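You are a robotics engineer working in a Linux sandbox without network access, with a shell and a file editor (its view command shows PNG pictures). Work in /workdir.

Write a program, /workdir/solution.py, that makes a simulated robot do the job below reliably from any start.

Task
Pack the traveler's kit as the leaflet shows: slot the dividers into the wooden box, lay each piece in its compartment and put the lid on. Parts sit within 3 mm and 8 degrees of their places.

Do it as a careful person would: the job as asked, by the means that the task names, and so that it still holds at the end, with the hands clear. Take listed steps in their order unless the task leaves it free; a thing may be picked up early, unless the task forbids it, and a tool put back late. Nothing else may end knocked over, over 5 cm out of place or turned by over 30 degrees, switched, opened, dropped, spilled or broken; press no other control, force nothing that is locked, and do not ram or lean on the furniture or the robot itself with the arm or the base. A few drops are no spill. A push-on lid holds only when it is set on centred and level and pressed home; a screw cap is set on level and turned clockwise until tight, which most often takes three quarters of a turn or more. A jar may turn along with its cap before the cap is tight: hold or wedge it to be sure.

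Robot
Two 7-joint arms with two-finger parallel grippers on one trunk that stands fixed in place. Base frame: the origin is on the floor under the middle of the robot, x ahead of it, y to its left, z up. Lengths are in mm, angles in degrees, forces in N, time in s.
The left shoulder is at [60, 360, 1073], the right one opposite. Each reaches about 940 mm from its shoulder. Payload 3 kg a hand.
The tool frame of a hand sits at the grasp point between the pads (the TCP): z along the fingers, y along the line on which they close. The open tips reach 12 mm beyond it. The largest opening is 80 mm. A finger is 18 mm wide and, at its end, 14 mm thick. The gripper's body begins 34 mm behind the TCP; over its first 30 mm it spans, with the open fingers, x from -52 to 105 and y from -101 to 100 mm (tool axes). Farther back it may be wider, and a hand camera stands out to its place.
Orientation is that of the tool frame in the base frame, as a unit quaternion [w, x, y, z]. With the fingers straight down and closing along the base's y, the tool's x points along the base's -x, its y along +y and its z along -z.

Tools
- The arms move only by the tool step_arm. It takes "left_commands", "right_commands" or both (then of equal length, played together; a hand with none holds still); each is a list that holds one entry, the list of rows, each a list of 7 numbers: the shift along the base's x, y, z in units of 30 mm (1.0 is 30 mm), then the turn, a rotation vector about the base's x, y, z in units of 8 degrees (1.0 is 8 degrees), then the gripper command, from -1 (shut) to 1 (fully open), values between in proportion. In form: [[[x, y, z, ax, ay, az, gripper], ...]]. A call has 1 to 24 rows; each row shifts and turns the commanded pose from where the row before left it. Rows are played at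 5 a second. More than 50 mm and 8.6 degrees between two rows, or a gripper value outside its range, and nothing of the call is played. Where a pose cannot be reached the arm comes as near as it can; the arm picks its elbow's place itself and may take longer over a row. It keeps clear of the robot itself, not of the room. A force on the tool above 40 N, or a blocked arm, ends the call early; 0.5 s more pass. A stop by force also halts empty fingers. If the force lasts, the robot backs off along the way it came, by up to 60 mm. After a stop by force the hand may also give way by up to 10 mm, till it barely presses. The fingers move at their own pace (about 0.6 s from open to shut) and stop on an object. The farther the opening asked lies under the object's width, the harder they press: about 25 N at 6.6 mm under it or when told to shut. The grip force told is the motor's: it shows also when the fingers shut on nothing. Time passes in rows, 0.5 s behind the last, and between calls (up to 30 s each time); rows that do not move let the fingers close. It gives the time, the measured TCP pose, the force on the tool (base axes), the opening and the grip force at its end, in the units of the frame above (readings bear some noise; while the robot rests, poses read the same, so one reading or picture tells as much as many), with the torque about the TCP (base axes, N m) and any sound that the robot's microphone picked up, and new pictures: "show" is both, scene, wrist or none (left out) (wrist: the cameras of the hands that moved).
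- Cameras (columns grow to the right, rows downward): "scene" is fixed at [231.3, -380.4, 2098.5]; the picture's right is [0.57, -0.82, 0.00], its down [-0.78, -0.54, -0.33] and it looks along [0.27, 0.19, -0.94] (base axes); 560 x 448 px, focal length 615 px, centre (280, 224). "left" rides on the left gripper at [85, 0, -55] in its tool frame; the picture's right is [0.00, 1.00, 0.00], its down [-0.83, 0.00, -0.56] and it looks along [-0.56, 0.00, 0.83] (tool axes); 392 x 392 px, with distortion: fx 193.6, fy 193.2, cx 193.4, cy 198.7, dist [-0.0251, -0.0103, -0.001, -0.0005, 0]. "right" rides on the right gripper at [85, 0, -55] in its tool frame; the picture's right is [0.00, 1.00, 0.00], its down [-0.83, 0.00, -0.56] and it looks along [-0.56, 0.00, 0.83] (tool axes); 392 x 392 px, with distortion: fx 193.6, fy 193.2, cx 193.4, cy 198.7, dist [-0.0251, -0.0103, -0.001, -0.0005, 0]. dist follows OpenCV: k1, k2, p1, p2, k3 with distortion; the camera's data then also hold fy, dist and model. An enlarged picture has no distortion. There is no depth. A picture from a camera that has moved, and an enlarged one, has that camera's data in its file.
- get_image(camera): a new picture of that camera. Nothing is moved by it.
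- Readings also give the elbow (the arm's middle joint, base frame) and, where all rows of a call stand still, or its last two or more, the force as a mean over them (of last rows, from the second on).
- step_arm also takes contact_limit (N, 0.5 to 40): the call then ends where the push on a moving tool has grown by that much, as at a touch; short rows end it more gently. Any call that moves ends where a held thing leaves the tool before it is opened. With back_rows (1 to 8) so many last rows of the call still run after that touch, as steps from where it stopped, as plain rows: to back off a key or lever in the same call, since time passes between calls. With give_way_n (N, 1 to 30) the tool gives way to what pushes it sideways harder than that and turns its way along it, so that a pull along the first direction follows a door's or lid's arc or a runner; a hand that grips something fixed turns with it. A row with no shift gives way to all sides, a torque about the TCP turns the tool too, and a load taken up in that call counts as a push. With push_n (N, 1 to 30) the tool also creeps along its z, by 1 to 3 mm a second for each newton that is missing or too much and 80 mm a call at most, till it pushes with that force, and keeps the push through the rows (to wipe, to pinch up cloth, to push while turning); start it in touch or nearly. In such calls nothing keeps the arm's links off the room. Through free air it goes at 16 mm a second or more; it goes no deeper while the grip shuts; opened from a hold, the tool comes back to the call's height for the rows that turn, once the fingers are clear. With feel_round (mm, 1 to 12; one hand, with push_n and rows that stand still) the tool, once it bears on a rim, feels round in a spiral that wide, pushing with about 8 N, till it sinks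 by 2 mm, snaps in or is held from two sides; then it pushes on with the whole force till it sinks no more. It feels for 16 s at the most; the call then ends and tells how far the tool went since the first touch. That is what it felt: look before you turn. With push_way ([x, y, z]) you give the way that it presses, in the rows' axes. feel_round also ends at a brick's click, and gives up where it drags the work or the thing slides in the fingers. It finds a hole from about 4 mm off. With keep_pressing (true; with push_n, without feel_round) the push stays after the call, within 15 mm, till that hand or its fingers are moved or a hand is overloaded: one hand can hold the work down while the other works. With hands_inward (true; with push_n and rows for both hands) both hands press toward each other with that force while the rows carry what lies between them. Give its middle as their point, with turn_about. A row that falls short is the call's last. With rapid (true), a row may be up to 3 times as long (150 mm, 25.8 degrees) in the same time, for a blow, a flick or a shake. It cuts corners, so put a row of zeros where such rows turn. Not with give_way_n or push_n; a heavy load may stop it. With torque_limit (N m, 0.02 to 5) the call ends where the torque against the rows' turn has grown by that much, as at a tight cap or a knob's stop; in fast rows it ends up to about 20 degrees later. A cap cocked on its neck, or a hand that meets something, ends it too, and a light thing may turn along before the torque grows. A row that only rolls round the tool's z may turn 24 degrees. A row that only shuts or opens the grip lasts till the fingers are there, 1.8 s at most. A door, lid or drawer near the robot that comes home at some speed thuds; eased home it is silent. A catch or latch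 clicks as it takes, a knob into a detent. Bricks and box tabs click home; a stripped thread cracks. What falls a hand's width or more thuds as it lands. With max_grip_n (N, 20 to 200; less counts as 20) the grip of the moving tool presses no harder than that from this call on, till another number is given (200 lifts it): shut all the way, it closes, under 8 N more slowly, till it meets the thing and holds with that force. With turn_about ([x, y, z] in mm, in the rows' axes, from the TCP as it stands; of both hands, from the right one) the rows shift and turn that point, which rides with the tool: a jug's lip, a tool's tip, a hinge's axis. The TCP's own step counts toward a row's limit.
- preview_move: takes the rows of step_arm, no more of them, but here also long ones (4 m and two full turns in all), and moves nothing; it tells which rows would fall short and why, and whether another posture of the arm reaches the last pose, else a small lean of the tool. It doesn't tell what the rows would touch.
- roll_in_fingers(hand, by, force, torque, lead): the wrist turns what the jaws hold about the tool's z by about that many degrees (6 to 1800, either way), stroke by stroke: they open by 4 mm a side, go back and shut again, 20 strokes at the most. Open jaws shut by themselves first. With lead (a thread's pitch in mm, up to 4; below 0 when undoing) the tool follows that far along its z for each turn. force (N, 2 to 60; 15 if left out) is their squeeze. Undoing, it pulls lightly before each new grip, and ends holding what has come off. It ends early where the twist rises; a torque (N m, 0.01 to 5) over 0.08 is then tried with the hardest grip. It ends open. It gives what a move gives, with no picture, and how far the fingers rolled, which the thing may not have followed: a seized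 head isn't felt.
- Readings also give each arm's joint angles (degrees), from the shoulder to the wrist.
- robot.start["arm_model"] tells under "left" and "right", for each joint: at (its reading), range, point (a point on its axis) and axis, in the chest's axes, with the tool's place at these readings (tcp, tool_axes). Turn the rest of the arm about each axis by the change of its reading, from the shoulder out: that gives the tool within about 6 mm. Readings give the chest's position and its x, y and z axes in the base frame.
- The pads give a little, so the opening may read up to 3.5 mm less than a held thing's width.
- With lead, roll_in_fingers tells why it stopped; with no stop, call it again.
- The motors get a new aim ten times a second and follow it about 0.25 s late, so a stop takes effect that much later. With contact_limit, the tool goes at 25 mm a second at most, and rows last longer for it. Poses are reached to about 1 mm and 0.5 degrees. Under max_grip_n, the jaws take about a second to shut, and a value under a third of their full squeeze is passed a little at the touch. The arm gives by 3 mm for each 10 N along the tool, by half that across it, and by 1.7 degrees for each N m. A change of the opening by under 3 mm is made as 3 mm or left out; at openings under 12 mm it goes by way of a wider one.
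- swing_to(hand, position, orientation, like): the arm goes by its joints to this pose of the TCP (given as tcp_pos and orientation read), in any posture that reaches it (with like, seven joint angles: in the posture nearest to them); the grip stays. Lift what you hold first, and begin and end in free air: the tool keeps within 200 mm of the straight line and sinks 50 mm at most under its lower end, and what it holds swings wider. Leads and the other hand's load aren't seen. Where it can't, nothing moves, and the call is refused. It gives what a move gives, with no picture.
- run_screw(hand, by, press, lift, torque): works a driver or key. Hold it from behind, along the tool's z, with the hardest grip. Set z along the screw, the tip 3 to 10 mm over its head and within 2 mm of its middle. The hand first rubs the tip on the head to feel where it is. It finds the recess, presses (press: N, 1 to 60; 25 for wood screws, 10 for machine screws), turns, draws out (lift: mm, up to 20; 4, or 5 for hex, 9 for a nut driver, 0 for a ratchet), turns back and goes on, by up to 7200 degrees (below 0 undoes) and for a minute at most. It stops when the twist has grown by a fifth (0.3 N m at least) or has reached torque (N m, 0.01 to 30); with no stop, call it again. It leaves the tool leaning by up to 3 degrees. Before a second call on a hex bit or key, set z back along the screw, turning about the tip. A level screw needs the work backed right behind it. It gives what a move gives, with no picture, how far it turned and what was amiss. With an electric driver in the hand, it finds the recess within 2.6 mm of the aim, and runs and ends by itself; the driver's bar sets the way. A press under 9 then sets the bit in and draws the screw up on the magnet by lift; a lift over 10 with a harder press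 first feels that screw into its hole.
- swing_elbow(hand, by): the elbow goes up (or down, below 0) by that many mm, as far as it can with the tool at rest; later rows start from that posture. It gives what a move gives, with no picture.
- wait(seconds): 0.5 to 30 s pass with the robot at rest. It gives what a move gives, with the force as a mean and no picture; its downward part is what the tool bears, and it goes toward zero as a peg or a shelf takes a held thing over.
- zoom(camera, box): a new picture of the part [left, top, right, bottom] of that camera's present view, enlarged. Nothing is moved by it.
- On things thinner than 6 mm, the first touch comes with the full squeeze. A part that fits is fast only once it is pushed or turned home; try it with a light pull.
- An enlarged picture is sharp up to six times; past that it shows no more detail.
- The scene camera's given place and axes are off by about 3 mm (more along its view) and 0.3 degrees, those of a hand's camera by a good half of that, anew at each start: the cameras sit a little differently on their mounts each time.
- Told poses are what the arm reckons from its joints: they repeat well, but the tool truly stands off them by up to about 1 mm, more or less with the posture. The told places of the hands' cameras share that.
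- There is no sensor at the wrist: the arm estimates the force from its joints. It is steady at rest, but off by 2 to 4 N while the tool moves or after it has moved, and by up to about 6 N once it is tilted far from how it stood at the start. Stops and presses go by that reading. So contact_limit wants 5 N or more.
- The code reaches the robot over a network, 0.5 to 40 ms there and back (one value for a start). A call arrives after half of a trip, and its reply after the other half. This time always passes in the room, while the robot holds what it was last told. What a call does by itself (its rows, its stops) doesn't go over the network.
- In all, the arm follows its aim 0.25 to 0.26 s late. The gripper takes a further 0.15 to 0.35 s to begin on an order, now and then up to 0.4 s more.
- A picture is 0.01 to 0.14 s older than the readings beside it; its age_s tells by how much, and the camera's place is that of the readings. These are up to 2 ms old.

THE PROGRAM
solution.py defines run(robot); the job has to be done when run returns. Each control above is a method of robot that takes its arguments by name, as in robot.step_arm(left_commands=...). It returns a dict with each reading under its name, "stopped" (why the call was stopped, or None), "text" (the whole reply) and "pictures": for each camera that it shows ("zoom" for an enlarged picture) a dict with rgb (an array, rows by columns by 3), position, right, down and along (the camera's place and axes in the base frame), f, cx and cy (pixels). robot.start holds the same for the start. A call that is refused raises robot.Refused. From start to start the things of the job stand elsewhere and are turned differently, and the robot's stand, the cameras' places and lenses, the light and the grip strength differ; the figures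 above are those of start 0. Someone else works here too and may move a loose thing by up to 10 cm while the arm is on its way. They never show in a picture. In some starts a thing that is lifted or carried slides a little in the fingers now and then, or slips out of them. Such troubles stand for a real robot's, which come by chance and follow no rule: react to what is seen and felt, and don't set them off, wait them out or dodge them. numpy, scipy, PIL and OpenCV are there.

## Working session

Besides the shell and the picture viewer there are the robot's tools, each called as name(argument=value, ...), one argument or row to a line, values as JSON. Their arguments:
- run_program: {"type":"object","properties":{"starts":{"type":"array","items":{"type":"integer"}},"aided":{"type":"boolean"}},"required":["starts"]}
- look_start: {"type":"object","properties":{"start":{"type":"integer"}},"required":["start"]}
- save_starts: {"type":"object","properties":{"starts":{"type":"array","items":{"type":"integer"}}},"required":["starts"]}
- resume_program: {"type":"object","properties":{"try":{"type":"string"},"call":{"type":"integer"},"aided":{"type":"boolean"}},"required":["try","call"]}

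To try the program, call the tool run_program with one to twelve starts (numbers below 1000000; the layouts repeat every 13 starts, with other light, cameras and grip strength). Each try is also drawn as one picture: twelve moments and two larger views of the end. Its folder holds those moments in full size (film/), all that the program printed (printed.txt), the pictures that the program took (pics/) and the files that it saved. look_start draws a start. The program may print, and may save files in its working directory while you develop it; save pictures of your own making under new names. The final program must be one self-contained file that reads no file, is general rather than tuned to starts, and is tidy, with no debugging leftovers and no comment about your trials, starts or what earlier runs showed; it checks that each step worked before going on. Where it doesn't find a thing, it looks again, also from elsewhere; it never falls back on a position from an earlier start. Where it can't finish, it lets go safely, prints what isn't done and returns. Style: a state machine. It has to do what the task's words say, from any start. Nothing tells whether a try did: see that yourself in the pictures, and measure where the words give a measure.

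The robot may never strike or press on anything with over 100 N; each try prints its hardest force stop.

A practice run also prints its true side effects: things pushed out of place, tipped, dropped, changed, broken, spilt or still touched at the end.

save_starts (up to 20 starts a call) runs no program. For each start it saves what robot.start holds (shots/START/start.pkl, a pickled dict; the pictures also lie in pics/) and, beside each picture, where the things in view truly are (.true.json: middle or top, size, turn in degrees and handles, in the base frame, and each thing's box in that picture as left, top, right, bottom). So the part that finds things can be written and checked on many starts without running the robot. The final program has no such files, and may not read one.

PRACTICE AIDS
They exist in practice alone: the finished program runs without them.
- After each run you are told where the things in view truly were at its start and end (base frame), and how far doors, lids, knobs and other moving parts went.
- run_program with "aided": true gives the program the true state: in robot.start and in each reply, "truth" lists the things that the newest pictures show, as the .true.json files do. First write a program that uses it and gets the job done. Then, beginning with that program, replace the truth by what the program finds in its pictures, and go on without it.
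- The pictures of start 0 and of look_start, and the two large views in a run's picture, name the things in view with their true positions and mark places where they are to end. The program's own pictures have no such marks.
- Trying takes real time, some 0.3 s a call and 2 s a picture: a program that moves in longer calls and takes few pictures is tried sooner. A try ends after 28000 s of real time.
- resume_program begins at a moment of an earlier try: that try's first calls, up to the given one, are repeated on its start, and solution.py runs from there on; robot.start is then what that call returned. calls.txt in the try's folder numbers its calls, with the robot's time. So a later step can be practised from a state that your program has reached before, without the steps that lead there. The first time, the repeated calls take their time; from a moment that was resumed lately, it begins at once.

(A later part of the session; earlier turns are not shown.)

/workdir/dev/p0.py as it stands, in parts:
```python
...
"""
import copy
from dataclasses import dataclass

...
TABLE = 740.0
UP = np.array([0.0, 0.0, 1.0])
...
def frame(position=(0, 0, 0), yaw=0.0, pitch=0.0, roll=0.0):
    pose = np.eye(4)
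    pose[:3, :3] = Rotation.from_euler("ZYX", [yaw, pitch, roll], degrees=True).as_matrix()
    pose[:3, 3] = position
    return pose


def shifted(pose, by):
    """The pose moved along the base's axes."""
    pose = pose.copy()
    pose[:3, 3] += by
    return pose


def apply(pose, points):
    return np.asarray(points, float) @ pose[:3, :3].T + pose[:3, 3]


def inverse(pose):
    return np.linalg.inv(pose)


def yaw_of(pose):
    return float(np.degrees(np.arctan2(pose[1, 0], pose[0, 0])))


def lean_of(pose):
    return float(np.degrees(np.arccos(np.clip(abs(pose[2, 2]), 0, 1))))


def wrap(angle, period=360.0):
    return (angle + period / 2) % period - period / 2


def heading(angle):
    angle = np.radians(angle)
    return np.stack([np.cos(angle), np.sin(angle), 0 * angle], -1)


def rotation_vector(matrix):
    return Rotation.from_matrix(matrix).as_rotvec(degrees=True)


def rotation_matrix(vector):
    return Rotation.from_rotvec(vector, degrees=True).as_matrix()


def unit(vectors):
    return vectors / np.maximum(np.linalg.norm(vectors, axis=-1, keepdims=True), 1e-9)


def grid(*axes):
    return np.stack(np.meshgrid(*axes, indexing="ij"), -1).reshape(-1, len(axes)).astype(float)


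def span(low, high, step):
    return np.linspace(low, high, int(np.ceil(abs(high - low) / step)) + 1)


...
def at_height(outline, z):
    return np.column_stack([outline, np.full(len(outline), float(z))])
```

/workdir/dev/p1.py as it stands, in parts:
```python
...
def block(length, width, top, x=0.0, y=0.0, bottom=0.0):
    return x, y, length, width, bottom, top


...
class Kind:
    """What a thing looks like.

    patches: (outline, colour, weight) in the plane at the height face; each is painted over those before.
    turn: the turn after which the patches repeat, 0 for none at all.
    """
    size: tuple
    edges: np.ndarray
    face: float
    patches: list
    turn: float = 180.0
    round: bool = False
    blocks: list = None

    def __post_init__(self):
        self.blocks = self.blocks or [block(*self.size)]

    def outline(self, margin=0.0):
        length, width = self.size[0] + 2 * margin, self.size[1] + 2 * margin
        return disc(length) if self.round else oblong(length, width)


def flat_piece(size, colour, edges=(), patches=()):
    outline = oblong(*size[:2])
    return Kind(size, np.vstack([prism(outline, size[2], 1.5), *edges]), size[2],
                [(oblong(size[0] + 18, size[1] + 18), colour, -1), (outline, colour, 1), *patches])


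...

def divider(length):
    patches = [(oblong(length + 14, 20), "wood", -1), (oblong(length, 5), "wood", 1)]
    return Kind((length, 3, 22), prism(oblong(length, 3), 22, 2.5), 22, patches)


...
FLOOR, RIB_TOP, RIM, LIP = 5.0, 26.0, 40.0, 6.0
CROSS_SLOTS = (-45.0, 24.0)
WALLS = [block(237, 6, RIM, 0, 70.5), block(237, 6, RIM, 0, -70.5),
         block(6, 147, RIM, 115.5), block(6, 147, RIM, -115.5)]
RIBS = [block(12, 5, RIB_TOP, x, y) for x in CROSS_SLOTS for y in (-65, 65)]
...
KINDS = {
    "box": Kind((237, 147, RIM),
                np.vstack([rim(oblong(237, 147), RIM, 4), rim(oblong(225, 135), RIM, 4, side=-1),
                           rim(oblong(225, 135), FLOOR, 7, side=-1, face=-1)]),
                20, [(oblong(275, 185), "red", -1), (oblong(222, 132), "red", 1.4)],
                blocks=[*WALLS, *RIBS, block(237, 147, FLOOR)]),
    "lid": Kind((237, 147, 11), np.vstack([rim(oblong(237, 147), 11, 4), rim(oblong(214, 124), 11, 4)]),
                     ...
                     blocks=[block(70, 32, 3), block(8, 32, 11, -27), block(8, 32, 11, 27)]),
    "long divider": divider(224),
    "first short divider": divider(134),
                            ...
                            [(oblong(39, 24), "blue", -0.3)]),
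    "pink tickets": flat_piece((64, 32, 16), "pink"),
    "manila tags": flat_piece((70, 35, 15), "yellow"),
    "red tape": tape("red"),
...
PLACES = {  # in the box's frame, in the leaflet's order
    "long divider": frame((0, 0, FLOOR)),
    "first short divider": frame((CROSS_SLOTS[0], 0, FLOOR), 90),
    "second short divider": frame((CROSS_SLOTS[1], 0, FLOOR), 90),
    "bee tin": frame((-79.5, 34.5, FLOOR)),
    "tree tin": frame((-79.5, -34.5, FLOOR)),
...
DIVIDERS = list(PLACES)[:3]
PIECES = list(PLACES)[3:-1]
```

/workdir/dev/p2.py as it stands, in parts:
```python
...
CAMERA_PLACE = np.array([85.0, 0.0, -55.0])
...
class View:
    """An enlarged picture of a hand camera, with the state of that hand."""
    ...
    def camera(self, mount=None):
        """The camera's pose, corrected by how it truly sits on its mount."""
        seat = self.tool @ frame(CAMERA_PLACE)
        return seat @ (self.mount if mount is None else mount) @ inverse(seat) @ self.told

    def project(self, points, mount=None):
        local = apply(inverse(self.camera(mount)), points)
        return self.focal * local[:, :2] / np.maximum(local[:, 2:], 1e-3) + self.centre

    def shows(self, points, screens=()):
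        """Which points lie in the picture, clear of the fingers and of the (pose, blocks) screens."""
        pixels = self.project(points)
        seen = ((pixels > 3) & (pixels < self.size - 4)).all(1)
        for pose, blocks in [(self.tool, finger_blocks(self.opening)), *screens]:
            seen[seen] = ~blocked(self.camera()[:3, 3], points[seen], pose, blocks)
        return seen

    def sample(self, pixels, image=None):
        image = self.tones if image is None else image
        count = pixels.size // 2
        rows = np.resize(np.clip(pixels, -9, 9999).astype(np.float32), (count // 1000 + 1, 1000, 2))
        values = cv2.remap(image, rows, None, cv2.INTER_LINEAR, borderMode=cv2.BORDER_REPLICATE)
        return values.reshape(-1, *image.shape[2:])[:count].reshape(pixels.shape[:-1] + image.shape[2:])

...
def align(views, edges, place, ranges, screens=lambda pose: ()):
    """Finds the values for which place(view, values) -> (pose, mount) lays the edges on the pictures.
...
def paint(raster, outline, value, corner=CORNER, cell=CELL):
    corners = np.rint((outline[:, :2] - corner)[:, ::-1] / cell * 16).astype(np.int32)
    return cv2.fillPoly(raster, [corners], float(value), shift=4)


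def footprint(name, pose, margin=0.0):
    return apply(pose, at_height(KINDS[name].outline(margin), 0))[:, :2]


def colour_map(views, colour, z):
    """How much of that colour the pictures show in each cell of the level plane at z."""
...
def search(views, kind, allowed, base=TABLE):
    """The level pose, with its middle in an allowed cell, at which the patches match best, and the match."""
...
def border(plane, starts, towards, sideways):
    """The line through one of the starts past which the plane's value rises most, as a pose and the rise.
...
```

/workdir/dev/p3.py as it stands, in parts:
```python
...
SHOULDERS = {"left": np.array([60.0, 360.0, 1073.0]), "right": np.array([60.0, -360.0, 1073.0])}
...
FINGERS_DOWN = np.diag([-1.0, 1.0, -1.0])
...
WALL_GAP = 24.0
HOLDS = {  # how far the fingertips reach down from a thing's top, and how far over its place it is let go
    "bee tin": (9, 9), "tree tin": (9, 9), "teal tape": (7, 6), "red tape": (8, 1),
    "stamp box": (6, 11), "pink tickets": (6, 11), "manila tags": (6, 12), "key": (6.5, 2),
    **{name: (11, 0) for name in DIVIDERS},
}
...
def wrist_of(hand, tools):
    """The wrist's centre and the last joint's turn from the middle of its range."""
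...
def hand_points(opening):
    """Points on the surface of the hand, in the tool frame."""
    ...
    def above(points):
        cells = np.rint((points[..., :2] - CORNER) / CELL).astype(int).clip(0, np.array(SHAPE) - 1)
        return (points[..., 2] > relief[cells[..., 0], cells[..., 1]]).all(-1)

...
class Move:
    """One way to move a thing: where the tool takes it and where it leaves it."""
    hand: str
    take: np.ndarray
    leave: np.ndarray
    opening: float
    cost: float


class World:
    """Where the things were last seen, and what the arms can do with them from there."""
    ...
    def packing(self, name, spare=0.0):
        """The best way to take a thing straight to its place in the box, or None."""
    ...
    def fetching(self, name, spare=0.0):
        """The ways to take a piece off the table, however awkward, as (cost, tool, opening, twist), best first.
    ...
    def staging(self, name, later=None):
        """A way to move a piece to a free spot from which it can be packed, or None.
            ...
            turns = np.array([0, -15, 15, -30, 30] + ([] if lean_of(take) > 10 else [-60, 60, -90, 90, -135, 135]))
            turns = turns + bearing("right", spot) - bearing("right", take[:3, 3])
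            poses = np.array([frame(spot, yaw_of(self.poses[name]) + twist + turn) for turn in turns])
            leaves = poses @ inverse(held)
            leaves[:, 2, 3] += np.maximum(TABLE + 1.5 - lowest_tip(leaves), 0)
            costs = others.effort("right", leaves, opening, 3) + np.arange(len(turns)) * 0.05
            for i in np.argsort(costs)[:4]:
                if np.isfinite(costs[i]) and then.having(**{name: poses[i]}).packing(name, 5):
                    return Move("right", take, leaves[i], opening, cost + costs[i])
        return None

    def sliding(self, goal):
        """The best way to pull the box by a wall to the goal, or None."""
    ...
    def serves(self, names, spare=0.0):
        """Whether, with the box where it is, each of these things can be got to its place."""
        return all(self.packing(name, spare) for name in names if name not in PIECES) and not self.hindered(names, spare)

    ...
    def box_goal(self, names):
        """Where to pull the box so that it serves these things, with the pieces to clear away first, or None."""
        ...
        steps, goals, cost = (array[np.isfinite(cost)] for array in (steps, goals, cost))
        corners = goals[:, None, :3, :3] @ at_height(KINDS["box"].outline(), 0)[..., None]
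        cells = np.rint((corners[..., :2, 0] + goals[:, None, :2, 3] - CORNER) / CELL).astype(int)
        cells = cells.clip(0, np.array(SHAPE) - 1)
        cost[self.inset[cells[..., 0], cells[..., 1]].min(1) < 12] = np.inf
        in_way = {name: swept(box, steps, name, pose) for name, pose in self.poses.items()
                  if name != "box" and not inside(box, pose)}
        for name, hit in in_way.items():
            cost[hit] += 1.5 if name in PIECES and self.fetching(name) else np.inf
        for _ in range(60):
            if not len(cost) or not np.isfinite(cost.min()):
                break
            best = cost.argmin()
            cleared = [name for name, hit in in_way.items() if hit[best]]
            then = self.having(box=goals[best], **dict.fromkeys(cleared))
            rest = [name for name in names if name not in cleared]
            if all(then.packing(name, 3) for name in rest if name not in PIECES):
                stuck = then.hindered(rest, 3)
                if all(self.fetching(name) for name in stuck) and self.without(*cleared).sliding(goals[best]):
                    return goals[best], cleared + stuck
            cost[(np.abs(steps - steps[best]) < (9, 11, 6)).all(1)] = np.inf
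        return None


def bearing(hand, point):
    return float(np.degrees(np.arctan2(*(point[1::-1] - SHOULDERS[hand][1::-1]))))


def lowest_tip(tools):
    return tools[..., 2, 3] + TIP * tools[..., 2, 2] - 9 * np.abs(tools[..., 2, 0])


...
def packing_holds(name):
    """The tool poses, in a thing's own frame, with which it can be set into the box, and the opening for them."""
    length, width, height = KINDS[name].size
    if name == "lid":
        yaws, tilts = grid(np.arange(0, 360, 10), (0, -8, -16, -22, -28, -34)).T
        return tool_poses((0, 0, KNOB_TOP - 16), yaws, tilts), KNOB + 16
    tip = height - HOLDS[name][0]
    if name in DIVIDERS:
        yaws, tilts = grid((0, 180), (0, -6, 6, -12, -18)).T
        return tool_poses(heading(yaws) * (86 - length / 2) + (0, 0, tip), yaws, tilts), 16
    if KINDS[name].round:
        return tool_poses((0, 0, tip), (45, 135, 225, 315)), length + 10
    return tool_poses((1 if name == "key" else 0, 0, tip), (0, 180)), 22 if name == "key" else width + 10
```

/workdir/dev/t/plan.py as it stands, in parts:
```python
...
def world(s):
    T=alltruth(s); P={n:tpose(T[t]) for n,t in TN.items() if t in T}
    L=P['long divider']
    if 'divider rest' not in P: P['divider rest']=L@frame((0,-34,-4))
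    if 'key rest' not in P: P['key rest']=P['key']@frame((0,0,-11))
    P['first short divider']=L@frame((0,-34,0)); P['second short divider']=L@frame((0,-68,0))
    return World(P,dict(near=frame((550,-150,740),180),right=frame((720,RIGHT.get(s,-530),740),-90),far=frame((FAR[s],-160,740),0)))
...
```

```bash
cd /workdir; df -h /workdir | tail -1; cat > dev/p4.py <<'E'

# ----------------------------------------------------------------------------------- an arm

CAMERA_AXES = np.array([[0, 1, 0], [-0.8264, 0, -0.5632], [-0.5632, 0, 0.8264]])
PICTURE = 392
CARRY = TABLE + RIM + 13


class Setback(Exception):
    """A step did not work; the job may still go on after a new look."""


class Arm:
    """One arm with its gripper and its camera."""

    def __init__(self, robot, hand):
        self.robot, self.hand = robot, hand
        self.lens = robot.start["pictures"][hand]
        self.mount = np.eye(4)
        self.read(robot.start)
        self.aim, self.opening, self.aim_known = self.pose, self.width, True

    def read(self, reply):
        w, x, y, z = reply[f"{self.hand}_orientation"]
        self.pose = frame(reply[f"{self.hand}_tcp_pos"])
        self.pose[:3, :3] = Rotation.from_quat([x, y, z, w]).as_matrix()
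        self.width = reply[f"{self.hand}_width"]
        self.force = np.array(reply[f"{self.hand}_ft_force"])
        self.joints = reply[f"{self.hand}_joint angles"]

    def play(self, poses, **options):
        """Leads the tool through the poses, and returns why it was stopped, if it was."""
        poses = [self.aim, *poses]
        rows = [[*(b[:3, 3] - a[:3, 3]) / 30, *rotation_vector(b[:3, :3] @ a[:3, :3].T) / 8, self.opening / 40 - 1]
                for a, b in zip(poses, poses[1:])]
        for first in range(0, len(rows), 24):
            commands = {f"{self.hand}_commands": [np.round(rows[first:first + 24], 5).tolist()]}
            reply = self.robot.step_arm(**commands, **options)
            self.read(reply)
            if reply["stopped"]:
                self.aim, self.aim_known = self.pose, False
                return reply["stopped"]
        self.aim = poses[-1]
        return None

    def path(self, goal, step, turn):
        """Poses on the straight way to the goal that keep the last joint within its range."""
        start = self.aim
        change = goal[:3, :3] @ start[:3, :3].T
        *_, z, w = Rotation.from_matrix(change).as_quat()
        natural = bearing(self.hand, goal[:3, 3]) - bearing(self.hand, start[:3, 3])
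        natural -= wrist_of(self.hand, goal)[1] - wrist_of(self.hand, start)[1]
        yaw = natural + wrap(np.degrees(2 * np.arctan2(z, w)) - natural)
        lean = rotation_vector(rotation_matrix(-yaw * UP) @ change)
        way = goal[:3, 3] - start[:3, 3]
        count = int(np.ceil(1.25 * max(np.linalg.norm(way) / step, np.hypot(yaw, np.linalg.norm(lean)) / turn, 0.1)))
        shares = np.linspace(0, 1, count + 1)[1:]
        poses = []
        for share in shares - 0.25 * np.sin(2 * np.pi * shares) / (2 * np.pi):
            pose = shifted(start, share * way)
            pose[:3, :3] = rotation_matrix(share * yaw * UP) @ rotation_matrix(share * lean) @ start[:3, :3]
            poses.append(pose)
        return poses

    def move(self, goal, step=40.0, turn=8.0, **options):
        """A straight move through free air."""
        stopped = self.play(self.path(goal, step, turn), **options)
        if stopped:
            raise Setback(f"the {self.hand} arm was stopped: {stopped}")
        if not self.aim_known:
            self.aim_known = True
            miss = self.pose[:3, 3] - self.aim[:3, 3]
            self.aim = shifted(self.aim, miss - miss.clip(-0.4, 0.4))

    def touch(self, goal, force=8.0, step=4.0):
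        """A slow straight move that ends where it meets something; returns how far short of the goal."""
        start = self.aim
        way = unit(goal[:3, 3] - start[:3, 3])
        if self.play(self.path(goal, step, 2.0), contact_limit=force):
            self.aim = shifted(goal, way * ((self.pose[:3, 3] - goal[:3, 3]) @ way))
        return float((goal[:3, 3] - self.pose[:3, 3]) @ way)

    def rise(self, by, step=20.0):
        self.move(shifted(self.aim, by * UP), step)

    def grip(self, opening, rows=1):
        self.opening = min(opening, 80.0)
        self.play([self.aim] * rows)
        return self.width

    def lift_elbow(self):
        """Turning the tool swings the elbow out sideways; this puts it back on top."""
        if abs(self.joints[2]) > 17:
            self.read(self.robot.swing_elbow(hand=self.hand, by=120))

    def travel(self, goal, wall, step=40.0):
        """Goes up clear of everything, across and down to the goal; turns only well away from wall and leaflet."""
        start = self.aim
        level = max(aloft(start)[2, 3], aloft(goal)[2, 3], min(start[2, 3], goal[2, 3]))
        stops = [shifted(pose, max(level - pose[2, 3], 0) * UP) for pose in (start, goal)]
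        if np.linalg.norm(rotation_vector(goal[:3, :3] @ start[:3, :3].T)) > 12:
            inner = [pose.copy() for pose in stops]
            for pose in inner:
                pose[:2, 3] = min(pose[0, 3], 810), max(pose[1, 3], wall + 200)
            stops[1:1] = inner
        for stop in [*stops, goal]:
            if not np.allclose(stop, self.aim, atol=1e-3):
                self.move(stop, step)
                self.lift_elbow()

    def look(self, points=None, margin=0.15):
        """A picture enlarged so that the points just fit in, or the whole view."""
        low, side = np.zeros(2), PICTURE
        if points is not None:
            local = (apply(inverse(self.pose), points) - CAMERA_PLACE) @ CAMERA_AXES.T
            pixels = self.lens["f"] * local[:, :2] / np.maximum(local[:, 2:], 1) + [self.lens["cx"], self.lens["cy"]]
            pixels = pixels.clip(0, PICTURE)
            side = int(np.clip(np.ptp(pixels, axis=0).max() * (1 + 2 * margin), PICTURE / 6, PICTURE))
            low = ((pixels.min(0) + pixels.max(0) - side) / 2).clip(0, PICTURE - side)
        return self.zoom(*low, side)

    def zoom(self, left, top, side):
        box = [int(left), int(top), int(left) + side, int(top) + side]
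        picture = self.robot.zoom(camera=self.hand, box=box)["pictures"]["zoom"]
        return View(picture, self.pose, self.width, self.mount)


def aloft(tool):
    """The pose raised, if need be, till the hand and what it may hold pass over the box."""
    lowest = min(apply(tool, hand_points(40))[:, 2].min() - 5, lowest_tip(tool) - 12)
    return shifted(tool, max(CARRY - lowest, 0) * UP)

E
python3 - <<'E'
s=open('/workdir/dev/p1.py').read()
s=s.replace("""    turn: the turn after which the patches repeat, 0 for none at all.
""","""    turn: the turn after which the patches repeat, 0 for a round thing.
    marks: lines of points across a detail that tells one end from the other.
""").replace("    blocks: list = None\n","    blocks: list = None\n    marks: list = ()\n")
s=s.replace("def flat_piece(size, colour, edges=(), patches=()):","def flat_piece(size, colour, edges=(), patches=(), marks=()):").replace("(outline, colour, 1), *patches])","(outline, colour, 1), *patches], marks=marks)")
s=s.replace("def divider(length):","def divider(length, notches=()):").replace("22, 2.5), 22, patches)","22, 2.5), 22, patches,\n                marks=[grid(span(x - 5, x + 5, 0.4), [0], [22]) for x in notches])")
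s=s.replace('divider(224)','divider(224, CROSS_SLOTS)')
s=s.replace('(64, 32, 16), "pink")','(64, 32, 16), "pink", marks=[grid([x], span(-8, 8, 0.4), [16]) for x in (-24, -23)])')
s=s.replace('(70, 35, 15), "yellow")','(70, 35, 15), "yellow", marks=[grid([-27], span(-7, 7, 0.4), [15])])')
s=s.replace("blocks=[*WALLS, *RIBS, block(237, 147, FLOOR)]),","blocks=[*WALLS, *RIBS, block(237, 147, FLOOR)],\n                marks=[grid(span(x - 8, x + 8, 0.5), [y], [RIB_TOP]) for x in CROSS_SLOTS for y in (-64.5, 64.5)]),")
open('/workdir/dev/p1.py','w').write(s)
s=open('/workdir/dev/p2.py').read()
s+='''
def end_sign(views, name, pose):
    """Above 0 if the pictures show the thing lying this way round, below 0 if the other way."""
    def evidence(at):
        if name == "stamp box":  # the stamp at +x is the bluer one
            lines = [grid(span(5, 16, 1), span(-9, 9, 1), [16])]
            measure = lambda tones: tones[:, 2].mean() + 0.5 * tones[:, 1].mean()
        else:
            lines = KINDS[name].marks
            measure = lambda tones: np.abs(tones[4:] - 2 * tones[2:-2] + tones[:-4]).mean()
        screens = [(at, WALLS)] if name == "box" else []
        values = [measure(view.sample(view.project(apply(at, line)))) for view in views for line in lines
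                  if view.shows(apply(at, line), screens).all()]
        return np.mean(values) if values else np.nan
    return float(np.nan_to_num(evidence(pose) - evidence(pose @ frame(yaw=180))))


def identify(views, name, pose, shift, screens=()):
    """Like fit, but also finds which way round the thing lies."""
    if "tin" in name:
        pose, _ = fit(views, name, pose, shift, 0, screens=screens)
        tries = [fit(views, name, pose @ frame(yaw=yaw), 1.5, 12, screens=screens) for yaw in range(0, 360, 18)]
        return max(tries, key=lambda found: found[1])
    if name == "key":
        tries = [fit(views, name, pose @ frame(yaw=yaw), shift, 8, 1.5, screens=screens) for yaw in (0, 180)]
        return max(tries, key=lambda found: found[1])
    pose, quality = fit(views, name, pose, shift, 6 if KINDS[name].turn else 0, screens=screens)
    if (KINDS[name].marks or name == "stamp box") and end_sign(views, name, pose) < 0:
        pose = pose @ frame(yaw=180)
    return pose, quality


def calibrate(views, name, pose):
    """From pictures of one thing with the hand turned differently: its pose and how the camera truly sits."""
    def place(_, values):
        return pose @ frame((*values[:2], 0), values[2]), frame(values[3:6], *values[6:])

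    own = WALLS if name == "box" else []
    values, quality = align(views, KINDS[name].edges, place, [5, 5, 2, 7, 7, 7, 0.5, 0.5, 0.5], lambda at: [(at, own)])
    return *place(None, values), quality

'''
open('/workdir/dev/p2.py','w').write(s)
E
cat > dev/p5.py <<'E'

# ---------------------------------------------------------------------------------- the job

PARK = {"left": (430, 430, 1050), "right": (480, -340, 1020)}
OUTLOOKS = [[(568, 37, 1085, 38), (673, -161, 1085, 18), (705, -382, 1085, -2)],
            [(560, 110, 1050, 25), (690, -40, 1050, 0), (720, -230, 1050, 10), (690, -380, 1050, -25)]]
SEARCH_ORDER = ["lid", "divider rest", "pink tickets", "stamp box", "teal tape", "red tape", "tree tin",
                "manila tags", "key rest", "bee tin"]
REST_SLOTS, REST_FLOOR, KEY_BED = (34, 0, -34), 4, 11
SEEN = 0.45


def upright(x, y, z, yaw):
    pose = frame((x, y, z), yaw)
    pose[:3, :3] = pose[:3, :3] @ FINGERS_DOWN
    return pose


def corners_of(name, pose):
    outline = KINDS[name].outline()
    return apply(pose, np.vstack([at_height(outline, 0), at_height(outline, KINDS[name].size[2])]))


def level(pose):
    return frame(pose[:3, 3], yaw_of(pose))


class Packer:
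    """The job as a state machine: each state is a method that returns the next one."""

    def __init__(self, robot):
        self.left, self.right = Arm(robot, "left"), Arm(robot, "right")
        self.arms = {"left": self.left, "right": self.right}
        self.todo = list(PLACES)
        self.world = None
        self.name = self.move = self.held = None
        self.box_goal, self.to_clear = None, []
        self.arranged = False

    # ---- helpers

    def travel(self, arm, goal, step=40.0):
        wall = self.world.borders["right"][1, 3] - WALL_GAP if self.world else -550.0
        arm.travel(goal, wall, step)

    def park(self, arm):
        self.travel(arm, upright(*PARK[arm.hand], 0))

    def vantage(self, arm, point, height, beyond=45.0):
        """An upright pose within reach and clear of the wall from which the camera sees the point from above."""
        shoulder, yaw = SHOULDERS[arm.hand], bearing(arm.hand, point)
        far = np.linalg.norm(point[:2] - shoulder[:2])
        radius = min(far + beyond, 770)
        x, y, _ = shoulder + radius * heading(yaw)
        if self.world:
            y = max(y, self.world.borders["right"][1, 3] + 110)
        return upright(x, y, TABLE + max(height, 1.4 * (far - radius + 85) - 55), yaw)

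    def screens(self, name):
        return [(pose, KINDS[other].blocks) for other, pose in self.world.poses.items()
                if other != name and (other == "box" or other in DIVIDERS)]

    def set_box(self, pose):
        self.world.poses["box"] = pose
        for name in PLACES:
            if name not in self.todo:
                self.world.poses[name] = self.world.place(name)

    def calibrate_on(self, arm, name, pose):
        spot = self.vantage(arm, pose[:3, 3], 150, beyond=0)
        views = []
        for turn in (-50, 40, 130):
            self.travel(arm, upright(*spot[:2, 3], TABLE + 150, bearing(arm.hand, spot[:3, 3]) + turn))
            views.append(arm.look(corners_of(name, pose), 0.05))
        rough = [fit([view], name, pose, 14, 4, 6)[0] for view in views]
        pose = frame((*np.median([p[:2, 3] for p in rough], axis=0), pose[2, 3]), yaw_of(rough[1]))
        pose, mount, quality = calibrate(views, name, pose)
        if quality < SEEN:
            raise Setback(f"the {arm.hand} camera could not be checked on the {name}")
        arm.mount[:] = mount
        return views, pose

    def scan(self, outlooks):
        self.right.opening = 80
        views = []
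        for outlook in outlooks:
            self.travel(self.right, upright(*outlook))
            views.append(self.right.zoom(78, 0, 230))
        return views

    def find_dividers(self, views, rest, names):
        """Which of these dividers stand in which slot of their rest."""
        def found(name, slot):
            return fit(views, name, turned @ frame((0, slot, REST_FLOOR)), 7, 3)

        best = (0, {})
        for turned in (rest, rest @ frame(yaw=90)):
            fits = {(name, slot): found(name, slot) for name in names for slot in REST_SLOTS}
            for slots in itertools.permutations(REST_SLOTS, len(names)):
                chosen = {name: fits[name, slot] for name, slot in zip(names, slots)}
                best = max(best, (sum(quality for _, quality in chosen.values()), chosen), key=lambda b: b[0])
        return {name: pose for name, (pose, quality) in best[1].items() if quality > 0.3}

    def inspect(self, arm, name):
        """Looks closely at a thing where it was last seen."""
        pose = self.world.poses[name]
        self.travel(arm, self.vantage(arm, pose[:3, 3], 140 if KINDS[name].size[0] < 100 else 170))
        view = arm.look(corners_of(name, pose), 0.3 if KINDS[name].size[0] < 100 else 0.1)
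        pose, quality = identify([view], name, pose, 7, self.screens(name))
        if quality < SEEN:
            raise Setback(f"the {name} is not where it was")
        self.world.poses[name] = pose

    def check_box(self, views, screens=()):
        pose, quality = fit(views, "box", self.world.poses["box"], 6, 3, 2, screens=screens)
        if quality < SEEN:
            raise Setback("the box is not where it was")
        self.set_box(shifted(pose, (TABLE - pose[2, 3]) * UP))
        return pose

    def take(self, name, move):
        """Comes down on a thing, having seen once more that it is there, and shuts the fingers on it."""
        arm, pose = self.arms[move.hand], self.world.poses[name]
        arm.opening = max(move.opening, 40)
        self.travel(arm, aloft(shifted(move.take, 35 * UP)))
        view = arm.look(corners_of(name, pose), 0.25)
        seen, quality = fit([view], name, pose, 5, 4 if KINDS[name].turn else 0, screens=self.screens(name))
        if quality < SEEN:
            raise Setback(f"the {name} is not where it was")
        self.world.poses[name] = seen
        take = seen @ inverse(pose) @ move.take
        arm.opening = move.opening
        arm.move(shifted(take, 18 * UP), 20)
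        if arm.touch(take, 10) > 2.5:
            raise Setback(f"the fingers met something on their way down to the {name}")
        if arm.grip(0) < 1:
            raise Setback(f"the fingers found no {name}")
        self.held = inverse(arm.pose) @ seen
        return arm

    def in_hand(self, arm, views):
        """Measures anew how the held thing sits in the fingers."""
        turn = 0 if "tape" in self.name else 6
        pose, quality = fit(views, self.name, arm.pose @ self.held, 6, turn, 4, 5, self.screens(self.name))
        if quality < SEEN:
            raise Setback(f"the {self.name} is not seen in the fingers")
        self.held = inverse(arm.pose) @ pose
        return pose

    # ---- states

    def begin(self):
        self.park(self.left)
        return self.survey

    def survey(self):
        """Finds the table's borders and all things that are not yet packed."""
        views = self.scan(OUTLOOKS[0])
        wood = colour_map(views, "wood", TABLE)
        borders = {
            "near": border(wood, grid(span(500, 640, 2), [-150]), 180, span(-250, 250, 10))[0],
            "right": border(wood, grid([720], span(-700, -440, 2)), -90, span(-130, 130, 5))[0],
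            "far": border(colour_map(views, "white", TABLE), grid(span(880, 1020, 2), span(-260, -60, 20)), 0,
                          span(-170, 170, 5))[0]}
        known = self.world
        self.world = World({}, known.borders if known else borders)
        allowed = np.uint8(self.world.inset > 0)
        box, match = search(views, KINDS["box"], allowed > 0)
        box, quality = fit(views, "box", box, 10, 5, 4)
        box = shifted(box, (TABLE - box[2, 3]) * UP)
        if known:
            box = box @ frame(yaw=180 * (abs(wrap(yaw_of(box) - yaw_of(known.poses["box"]))) > 90))
        else:
            close, box = self.calibrate_on(self.right, "box", box)
            box = box @ frame(yaw=180 * (end_sign(close, "box", box) < 0))
        self.set_box(box)
        paint(allowed, footprint("box", box, 8), 0)
        poses = self.world.poses
        for name in SEARCH_ORDER:
            if name in self.todo or "rest" in name:
                pose, match = search(views, KINDS[name], allowed > 0)
                if match > 0.35:
                    poses[name] = fit(views, name, pose, 6, 6 if KINDS[name].turn else 0)[0]
                    paint(allowed, footprint(name, poses[name], 10), 0)
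        dividers = [name for name in DIVIDERS if name in self.todo]
        if dividers:
            poses.update(self.find_dividers(views, poses["divider rest"], dividers))
        if "key" in self.todo:
            poses["key"] = shifted(poses["key rest"], KEY_BED * UP)
        if not known:
            self.inspect(self.right, "long divider")
        return self.choose

    def choose(self):
        if not self.todo:
            return None
        if not self.arranged:
            self.arranged = True
            if not self.world.serves(self.todo):
                plan = self.world.box_goal(self.todo) or self.world.box_goal(self.todo[:-1])
                if plan:
                    self.box_goal, self.to_clear = plan
        if self.box_goal is not None:
            if not self.to_clear:
                return self.slide_box
            self.name = self.to_clear.pop(0)
            self.inspect(self.right, self.name)
            self.move = self.world.staging(self.name, self.box_goal)
            return self.stage
        self.name = self.todo[0]
        if self.name == "lid":
            self.park(self.right)
            self.world.poses["lid"] = self.calibrate_on(self.left, "lid", self.world.poses["lid"])[1]
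        else:
            self.inspect(self.right, self.name)
        self.move = self.world.packing(self.name)
        if self.move:
            return self.fit_lid if self.name == "lid" else self.slot if self.name in DIVIDERS else self.lay
        self.move = self.world.staging(self.name) if self.name in PIECES else None
        if self.move:
            return self.stage
        raise Setback(f"no way to the {self.name}")

    def slide_box(self):
        move = self.world.sliding(self.box_goal)
        arm = self.right
        arm.opening = 40
        self.travel(arm, aloft(shifted(move.take, 60 * UP)))
        self.check_box([arm.look()])
        move = self.world.sliding(self.box_goal)
        arm.opening = move.opening
        self.travel(arm, shifted(move.take, 18 * UP))
        if arm.touch(move.take, 8) > 2.5 or not 3 < arm.grip(0) < 8:
            raise Setback("the fingers did not get the box's wall")
        arm.move(move.leave, 6, 1.5)
        arm.grip(move.opening)
        arm.opening = 40
        arm.rise(90)
        self.set_box(self.box_goal)
        self.box_goal = None
        pose, quality = fit([arm.look()], "box", self.world.poses["box"], 15, 8)
        self.set_box(pose)
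        return self.choose

    def stage(self):
        name, move = self.name, self.move
        arm = self.take(name, move)
        self.travel(arm, shifted(move.leave, 15 * UP), 25)
        arm.touch(shifted(move.leave, 0.5 * UP), 6)
        arm.grip(move.opening)
        self.world.poses[name] = frame((*(arm.pose @ self.held)[:2, 3], TABLE), yaw_of(arm.pose @ self.held) + move.twist)
        arm.rise(40)
        return self.choose

    def lay(self):
        name, move = self.name, self.move
        arm = self.take(name, move)
        self.travel(arm, aloft(move.leave), 25)
        box = self.check_box([arm.look()], [(arm.pose @ self.held, KINDS[name].blocks)])
        pose = self.in_hand(arm, [arm.look(corners_of(name, arm.pose @ self.held), 0.2)])
        middle = apply(pose, (0, 0, KINDS[name].size[2] / 2))
        place = box @ PLACES[name]
        turn = 0 if KINDS[name].round and "tape" in name else wrap(yaw_of(place) - yaw_of(pose))
        release = frame(place[:3, 3], turn) @ frame(-middle) @ arm.pose
        release[2, 3] = move.leave[2, 3] + HOLDS[name][1]
        arm.move(shifted(release, (arm.aim[2, 3] - release[2, 3] - 12) * UP), 10)
        arm.touch(release, 6)
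        arm.grip(KINDS[name].size[1] + 1.5 if name != "key" else 14, 3)
        self.todo.remove(name)
        self.set_box(self.world.poses["box"])
        arm.rise(25, 10)
        return self.verify

    def verify(self):
        arm, name = self.right, self.name
        arm.opening = 60
        arm.rise(45)
        box = self.check_box([arm.look()])
        pose, quality = fit([arm.look(corners_of(name, self.world.place(name)), 0.3)], name, box @ PLACES[name],
                            6, 0 if "tape" in name else 8, 2, screens=self.screens(name))
        off = inverse(box @ PLACES[name]) @ pose
        print(name, "off", off[:3, 3].round(1), round(yaw_of(off), 1), round(quality, 2))
        return self.choose

    def sight_divider(self, arm):
        """The poses of the box and of the held divider, from the same pictures."""
        name = self.name
        pose = arm.pose @ self.held
        views = [arm.look(), arm.zoom(116, 0, 160)]
        box = self.check_box(views[:1], [(pose, KINDS[name].blocks)])
        pose, quality = fit(views, name, pose, 5, 2, 3, 0, self.screens(name))
        if quality < SEEN:
            raise Setback(f"the {name} is not seen in the fingers")
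        self.held = inverse(arm.pose) @ pose
        place = box @ PLACES[name]
        return shifted(place @ frame(yaw=180 * (abs(wrap(yaw_of(pose) - yaw_of(place))) > 90)), (TABLE - box[2, 3]) * UP)

    def slot(self):
        name, move = self.name, self.move
        arm = self.take(name, move)
        arm.rise(15, 5)
        self.travel(arm, aloft(move.leave), 25)
        place = self.sight_divider(arm)
        skew = (13 if name == "long divider" else 18) * np.sign(wrist_of("right", arm.aim)[1])
        arm.move(place @ frame((0, 0, 45), skew) @ inverse(self.held), 10, 4)
        arm.touch(place @ frame((0, 0, 28), skew) @ inverse(self.held), 6)
        arm.play([place @ frame((0, 0, 28), skew * share) @ inverse(self.held) for share in np.linspace(0.9, 0, 10)])
        place = self.sight_divider(arm)
        arm.move(place @ frame((0, 0, 27)) @ inverse(self.held))
        print("before", (inverse(place) @ arm.pose @ self.held)[:3, 3].round(2), round(yaw_of(inverse(place) @ arm.pose @ self.held), 2))
        short = arm.touch(place @ frame((0, 0, -3)) @ inverse(self.held), 9, 3)
        print("short", short, arm.force)
        arm.grip(16)
        self.todo.remove(name)
        self.set_box(self.world.poses["box"])
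        arm.rise(25)
        return self.verify

    def fit_lid(self):
        name, move = self.name, self.move
        arm = self.take(name, move)
        self.travel(arm, shifted(move.leave, 45 * UP), 20)
        view = arm.look()
        return None


def run(robot):
    packer = Packer(robot)
    state = packer.begin
    while state:
        state = state()
E
python3 - <<'E'
s=open('/workdir/dev/p0.py').read().replace("import copy","import copy\nimport itertools")
open('/workdir/dev/p0.py','w').write(s)
s=open('/workdir/dev/p3.py').read()
s=s.replace("    cost: float\n","    cost: float\n    twist: float = 0.0\n").replace("opening, cost + costs[i])","opening, cost + costs[i], twist)")
s=s.replace('"stamp box": (6, 11), "pink tickets": (6, 11)','"stamp box": (6, 9), "pink tickets": (6, 9)').replace('"bee tin": (9, 9), "tree tin": (9, 9)','"bee tin": (9, 10), "tree tin": (9, 10)')
s=s.replace("if all(self.fetching(name) for name in stuck) and",'if "key" not in stuck and all(self.fetching(name) for name in stuck) and')
s=s.replace("1.5 if name in PIECES and self.fetching(name)",'1.5 if name in PIECES and name != "key" and self.fetching(name)')
s=s.replace('22 if name == "key" else width + 10','14 if name == "key" else width + 10')
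open('/workdir/dev/p3.py','w').write(s)
E
cat > dev/dbg.py <<'E'


# ======== development logging ========
import pickle, traceback, time as _time
_LOG = {'pics': [], 'fits': []}
_NOW = {'truth': None, 't': 0}
_f = open('log.txt', 'w')
def _p(*a):
    print('%6.1f' % _NOW['t'], *a, file=_f, flush=True)
_TN = {'box':'keepsake box','lid':'keepsake box lid','divider rest':'divider rest','key rest':'key rest','long divider':'long divider','first short divider':'short divider','second short divider':'short divider','bee tin':'bee seal tin','tree tin':'tree seal tin','teal tape':'teal washi tape','stamp box':'postage stamp box','pink tickets':'pink ticket bundle','manila tags':'manila tag bundle','red tape':'red washi tape','key':'little brass key'}
_OUT = []
def print(*a, file=None, flush=False):
    import builtins
    if file is None:
        _p('>>', *a); _OUT.append(' '.join(map(str, a)))
    else: builtins.print(*a, file=file, flush=flush)
class _Spy:
    def __init__(s, r): s.r = r; s.start = r.start; s.Refused = r.Refused; s.n = 0
    def __getattr__(s, k):
        def call(**kw):
            rep = getattr(s.r, k)(**kw); s.n += 1
            _NOW['t'] = rep.get('t', _NOW['t'])
            if rep.get('truth'): _NOW['truth'] = rep['truth']
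            if k not in ('zoom', 'preview_move'):
                h = kw.get('hand') or ('left' if 'left_commands' in kw else 'right')
                rows = kw.get(h + '_commands', [[]])[0]
                w, x, y, z = rep[h + '_orientation']; R = Rotation.from_quat([x, y, z, w]).as_matrix()
                _p(f"#{s.n} {k[:5]} {h[0]} n{len(rows)}", rep[h + '_tcp_pos'], 'yaw %.1f lean %.1f' % (np.degrees(np.arctan2(-R[0, 1], R[1, 1])), lean_of(R)), 'w', rep[h + '_width'], 'F', rep[h + '_ft_force'], 'q', np.round(rep[h + '_joint angles']).astype(int).tolist(), {a: b for a, b in kw.items() if 'commands' not in a and a != 'hand'} or '', rep['stopped'] or '', [l for l in rep['text'].split('\n') if 'sound' in l or 'heard' in l] or '')
            return rep
        return call
_vi = View.__init__
def _vinit(s, picture, tool, opening, mount):
    _vi(s, picture, tool, opening, mount); s.id = len(_LOG['pics'])
    d = {k: v for k, v in picture.items() if k != 'rgb'}
    d.update(png=cv2.imencode('.png', picture['rgb'])[1], tcp=tool[:3, 3].copy(), R=tool[:3, :3].copy(), w=opening, truth=_NOW['truth'], t=_NOW['t'])
    _LOG['pics'].append(d)
View.__init__ = _vinit
_fit = fit
_QUIET = [0]
def _tr(name, pose, views):
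    c = apply(pose, (0, 0, KINDS[name].size[2] / 2))
    L = [t for t in (_LOG['pics'][views[-1].id]['truth'] or []) if t['name'] == _TN.get(name) and 'size' in t]
    if not L: return ''
    t = min(L, key=lambda t: np.linalg.norm(c - t['centre']))
    return 'err %s %.1f tilt %s' % (np.round(c - t['centre'], 1), wrap(yaw_of(pose) - t['yaw']), t['tilt'])
def _rec(kind, views, name, pose, out, q, a, k):
    _LOG['fits'].append(dict(kind=kind, name=name, views=[v.id for v in views], mount=views[0].mount.copy(), init=pose, out=out, q=q, a=a, k=k))
    d = inverse(pose) @ out
    _p(f"  {kind}{len(_LOG['fits'])-1} {name} v{[v.id for v in views]} q{q:.2f}", np.round(out[:3, 3], 1), '%.1f/%.1f' % (yaw_of(out), lean_of(out)), 'moved', np.round(d[:3, 3], 1), '%.1f' % yaw_of(d), _tr(name, out, views))
def fit(views, name, pose, *a, **k):
    out, q = _fit(views, name, pose, *a, **k)
    if not _QUIET[0]: _rec('fit', views, name, pose, out, q, a, k)
    return out, q
_identify = identify
def identify(views, name, pose, *a, **k):
    _QUIET[0] += 1
    try: out, q = _identify(views, name, pose, *a, **k)
    finally: _QUIET[0] -= 1
    _rec('ident', views, name, pose, out, q, a, k)
    return out, q
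_fd = Packer.find_dividers
def _find(s, *a, **k):
    _QUIET[0] += 1
    try: r = _fd(s, *a, **k)
    finally: _QUIET[0] -= 1
    _p('  dividers', {n[:5]: np.round([*p[:2, 3], yaw_of(p)]).tolist() for n, p in r.items()}); return r
Packer.find_dividers = _find
_es = end_sign
def end_sign(views, name, pose):
    v = _es(views, name, pose); _p('  sign', name, round(v, 3)); return v
_cal = calibrate
def calibrate(views, name, pose):
    r = _cal(views, name, pose); _p('  cal', np.round(r[1][:3, 3], 2), np.round(rotation_vector(r[1][:3, :3]), 2), round(r[2], 2), _tr(name, r[0], views)); return r
def _wrap_state(n):
    f = getattr(Packer, n)
    def g(s):
        _p('STATE', n, s.name or '')
        try: return f(s)
        except Setback as e: _p('SETBACK', e); _OUT.append('! %.0f %s' % (_NOW['t'], str(e)[:90])); raise
    g.__name__ = n; setattr(Packer, n, g)
_src = [n for n in Packer.__dict__ if callable(Packer.__dict__[n]) and Packer.__dict__[n].__code__.co_argcount == 1 and not n.startswith('_')]
for _n in _src: _wrap_state(_n)
_run = run
def run(robot):
    import builtins
    t0 = _time.process_time()
    try: (globals().get('experiment') or _run)(_Spy(robot))
    except Exception:
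        _p(traceback.format_exc()); _OUT.append(traceback.format_exc()[-500:])
    finally:
        pickle.dump(_LOG, open('log.pkl', 'wb'))
        builtins.print('\n'.join(_OUT)[-1200:]); builtins.print('pics', len(_LOG['pics']), 'cpu %.0f' % (_time.process_time() - t0))
E
cat > dev/build.sh <<'E'
#!/bin/bash
# usage: build.sh [final | dbg [experiment.py]]
cd /workdir/dev
if [ "$1" = final ]; then cat p[0-9].py > ../solution.py; else cat p[0-9].py dbg.py $2 > ../solution.py; fi
python3 -c "import ast;ast.parse(open('/workdir/solution.py').read())" && wc -l ../solution.py
E
chmod +x dev/build.sh; dev/build.sh dbg
```

```text
/dev/vda        252G  1.8G   80G   3% /
1430 ../solution.py
```

run_program(
  starts=[0],
  aided=true,
)

```text
start 0: the program ran to its end; ended at 30 s after 21 calls; force stops 0; side effects: none; picture: runs/009_start0/film.png
truly, at the start (base frame, mm): keepsake box middle [772.0, -143.0, 760.0], turned -89.0 degrees; long divider middle [668.0, 153.0, 755.0], turned -99.0 degrees; short divider middle [601.0, 164.0, 755.0], turned -99.0 degrees; short divider middle [634.0, 158.0, 755.0], turned -99.0 degrees; bee seal tin middle [771.0, -343.0, 748.0], turned 51.0 degrees; tree seal tin middle [694.0, -400.0, 748.0], turned 107.0 degrees; teal washi tape middle [836.0, -382.0, 747.0], turned -91.0 degrees; postage stamp box middle [629.0, -236.0, 748.0], turned -45.0 degrees; pink ticket bundle middle [592.0, -390.0, 748.0], turned 144.0 degrees; manila tag bundle middle [644.0, -482.0, 747.0], turned 40.0 degrees; red washi tape middle [806.0, -471.0, 747.0], turned -8.0 degrees; little brass key middle [615.0, -28.0, 753.0], turned -84.0 degrees; keepsake box lid middle [825.0, 128.0, 756.0], turned -89.0 degrees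; divider rest middle [634.0, 158.0, 746.0], turned -99.0 degrees; key rest middle [613.0, -27.0, 745.0], turned -84.0 degrees; teal box left front ear middle [607.0, 387.0, 741.0], turned to -0.0 degrees (shut 90.0, open 0.0)
truly, at the end (base frame, mm): keepsake box middle [772.0, -143.0, 760.0], turned -89.0 degrees; long divider middle [668.0, 153.0, 755.0], turned -99.0 degrees; short divider middle [601.0, 164.0, 755.0], turned -99.0 degrees; short divider middle [634.0, 158.0, 755.0], turned -99.0 degrees; bee seal tin middle [771.0, -343.0, 748.0], turned 51.0 degrees; tree seal tin middle [694.0, -400.0, 748.0], turned 107.0 degrees; teal washi tape middle [836.0, -382.0, 747.0], turned -91.0 degrees; postage stamp box middle [629.0, -236.0, 748.0], turned -45.0 degrees; pink ticket bundle middle [592.0, -390.0, 748.0], turned 144.0 degrees; manila tag bundle middle [644.0, -482.0, 747.0], turned 40.0 degrees; red washi tape middle [806.0, -471.0, 747.0], turned -8.0 degrees; little brass key middle [615.0, -28.0, 753.0], turned -84.0 degrees; keepsake box lid middle [825.0, 128.0, 756.0], turned -89.0 degrees; key rest middle [613.0, -27.0, 745.0], turned -84.0 degrees; leaflet middle [1026.0, -180.0, 873.0], turned -91.0 degrees; teal box left front ear middle [607.0, 387.0, 741.0], turned to -0.0 degrees (shut 90.0, open 0.0)
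truly, parts that move: teal box left front ear turns from 90 (shut) to 0 (open) degrees: -0 at the start, -0 to -0 on the way, -0 at the end; teal box left side turns from 90 (shut) to 0 (open) degrees: 0 at the start, 0 to 0 on the way, 0 at the end; teal box left back ear turns from 90 (shut) to 0 (open) degrees: 0 at the start, 0 to 0 on the way, 0 at the end
 or _run)(_Spy(robot))
         ~~~~~~~~~~~~~~~~~~~~~~~~~~~~~~~~~~~~~^^^^^^^^^^^^^
  File "solution.py", line 1338, in run
    state = state()
  File "solution.py", line 1416, in g
    try: return f(s)
                ~^^^
  File "solution.py", line 1194, in survey
    poses.update(self.find_dividers(views, poses["divider rest"], dividers))
                 ~~~~~~~~~~~~~~~~~~^^^^^^^^^^^^^^^^^^^^^^^^^^^^^^^^^^^^^^^^
TypeError: _wrap_state.<locals>.g() takes 1 positional argument but 4 were given

pics 6 cpu 6
```

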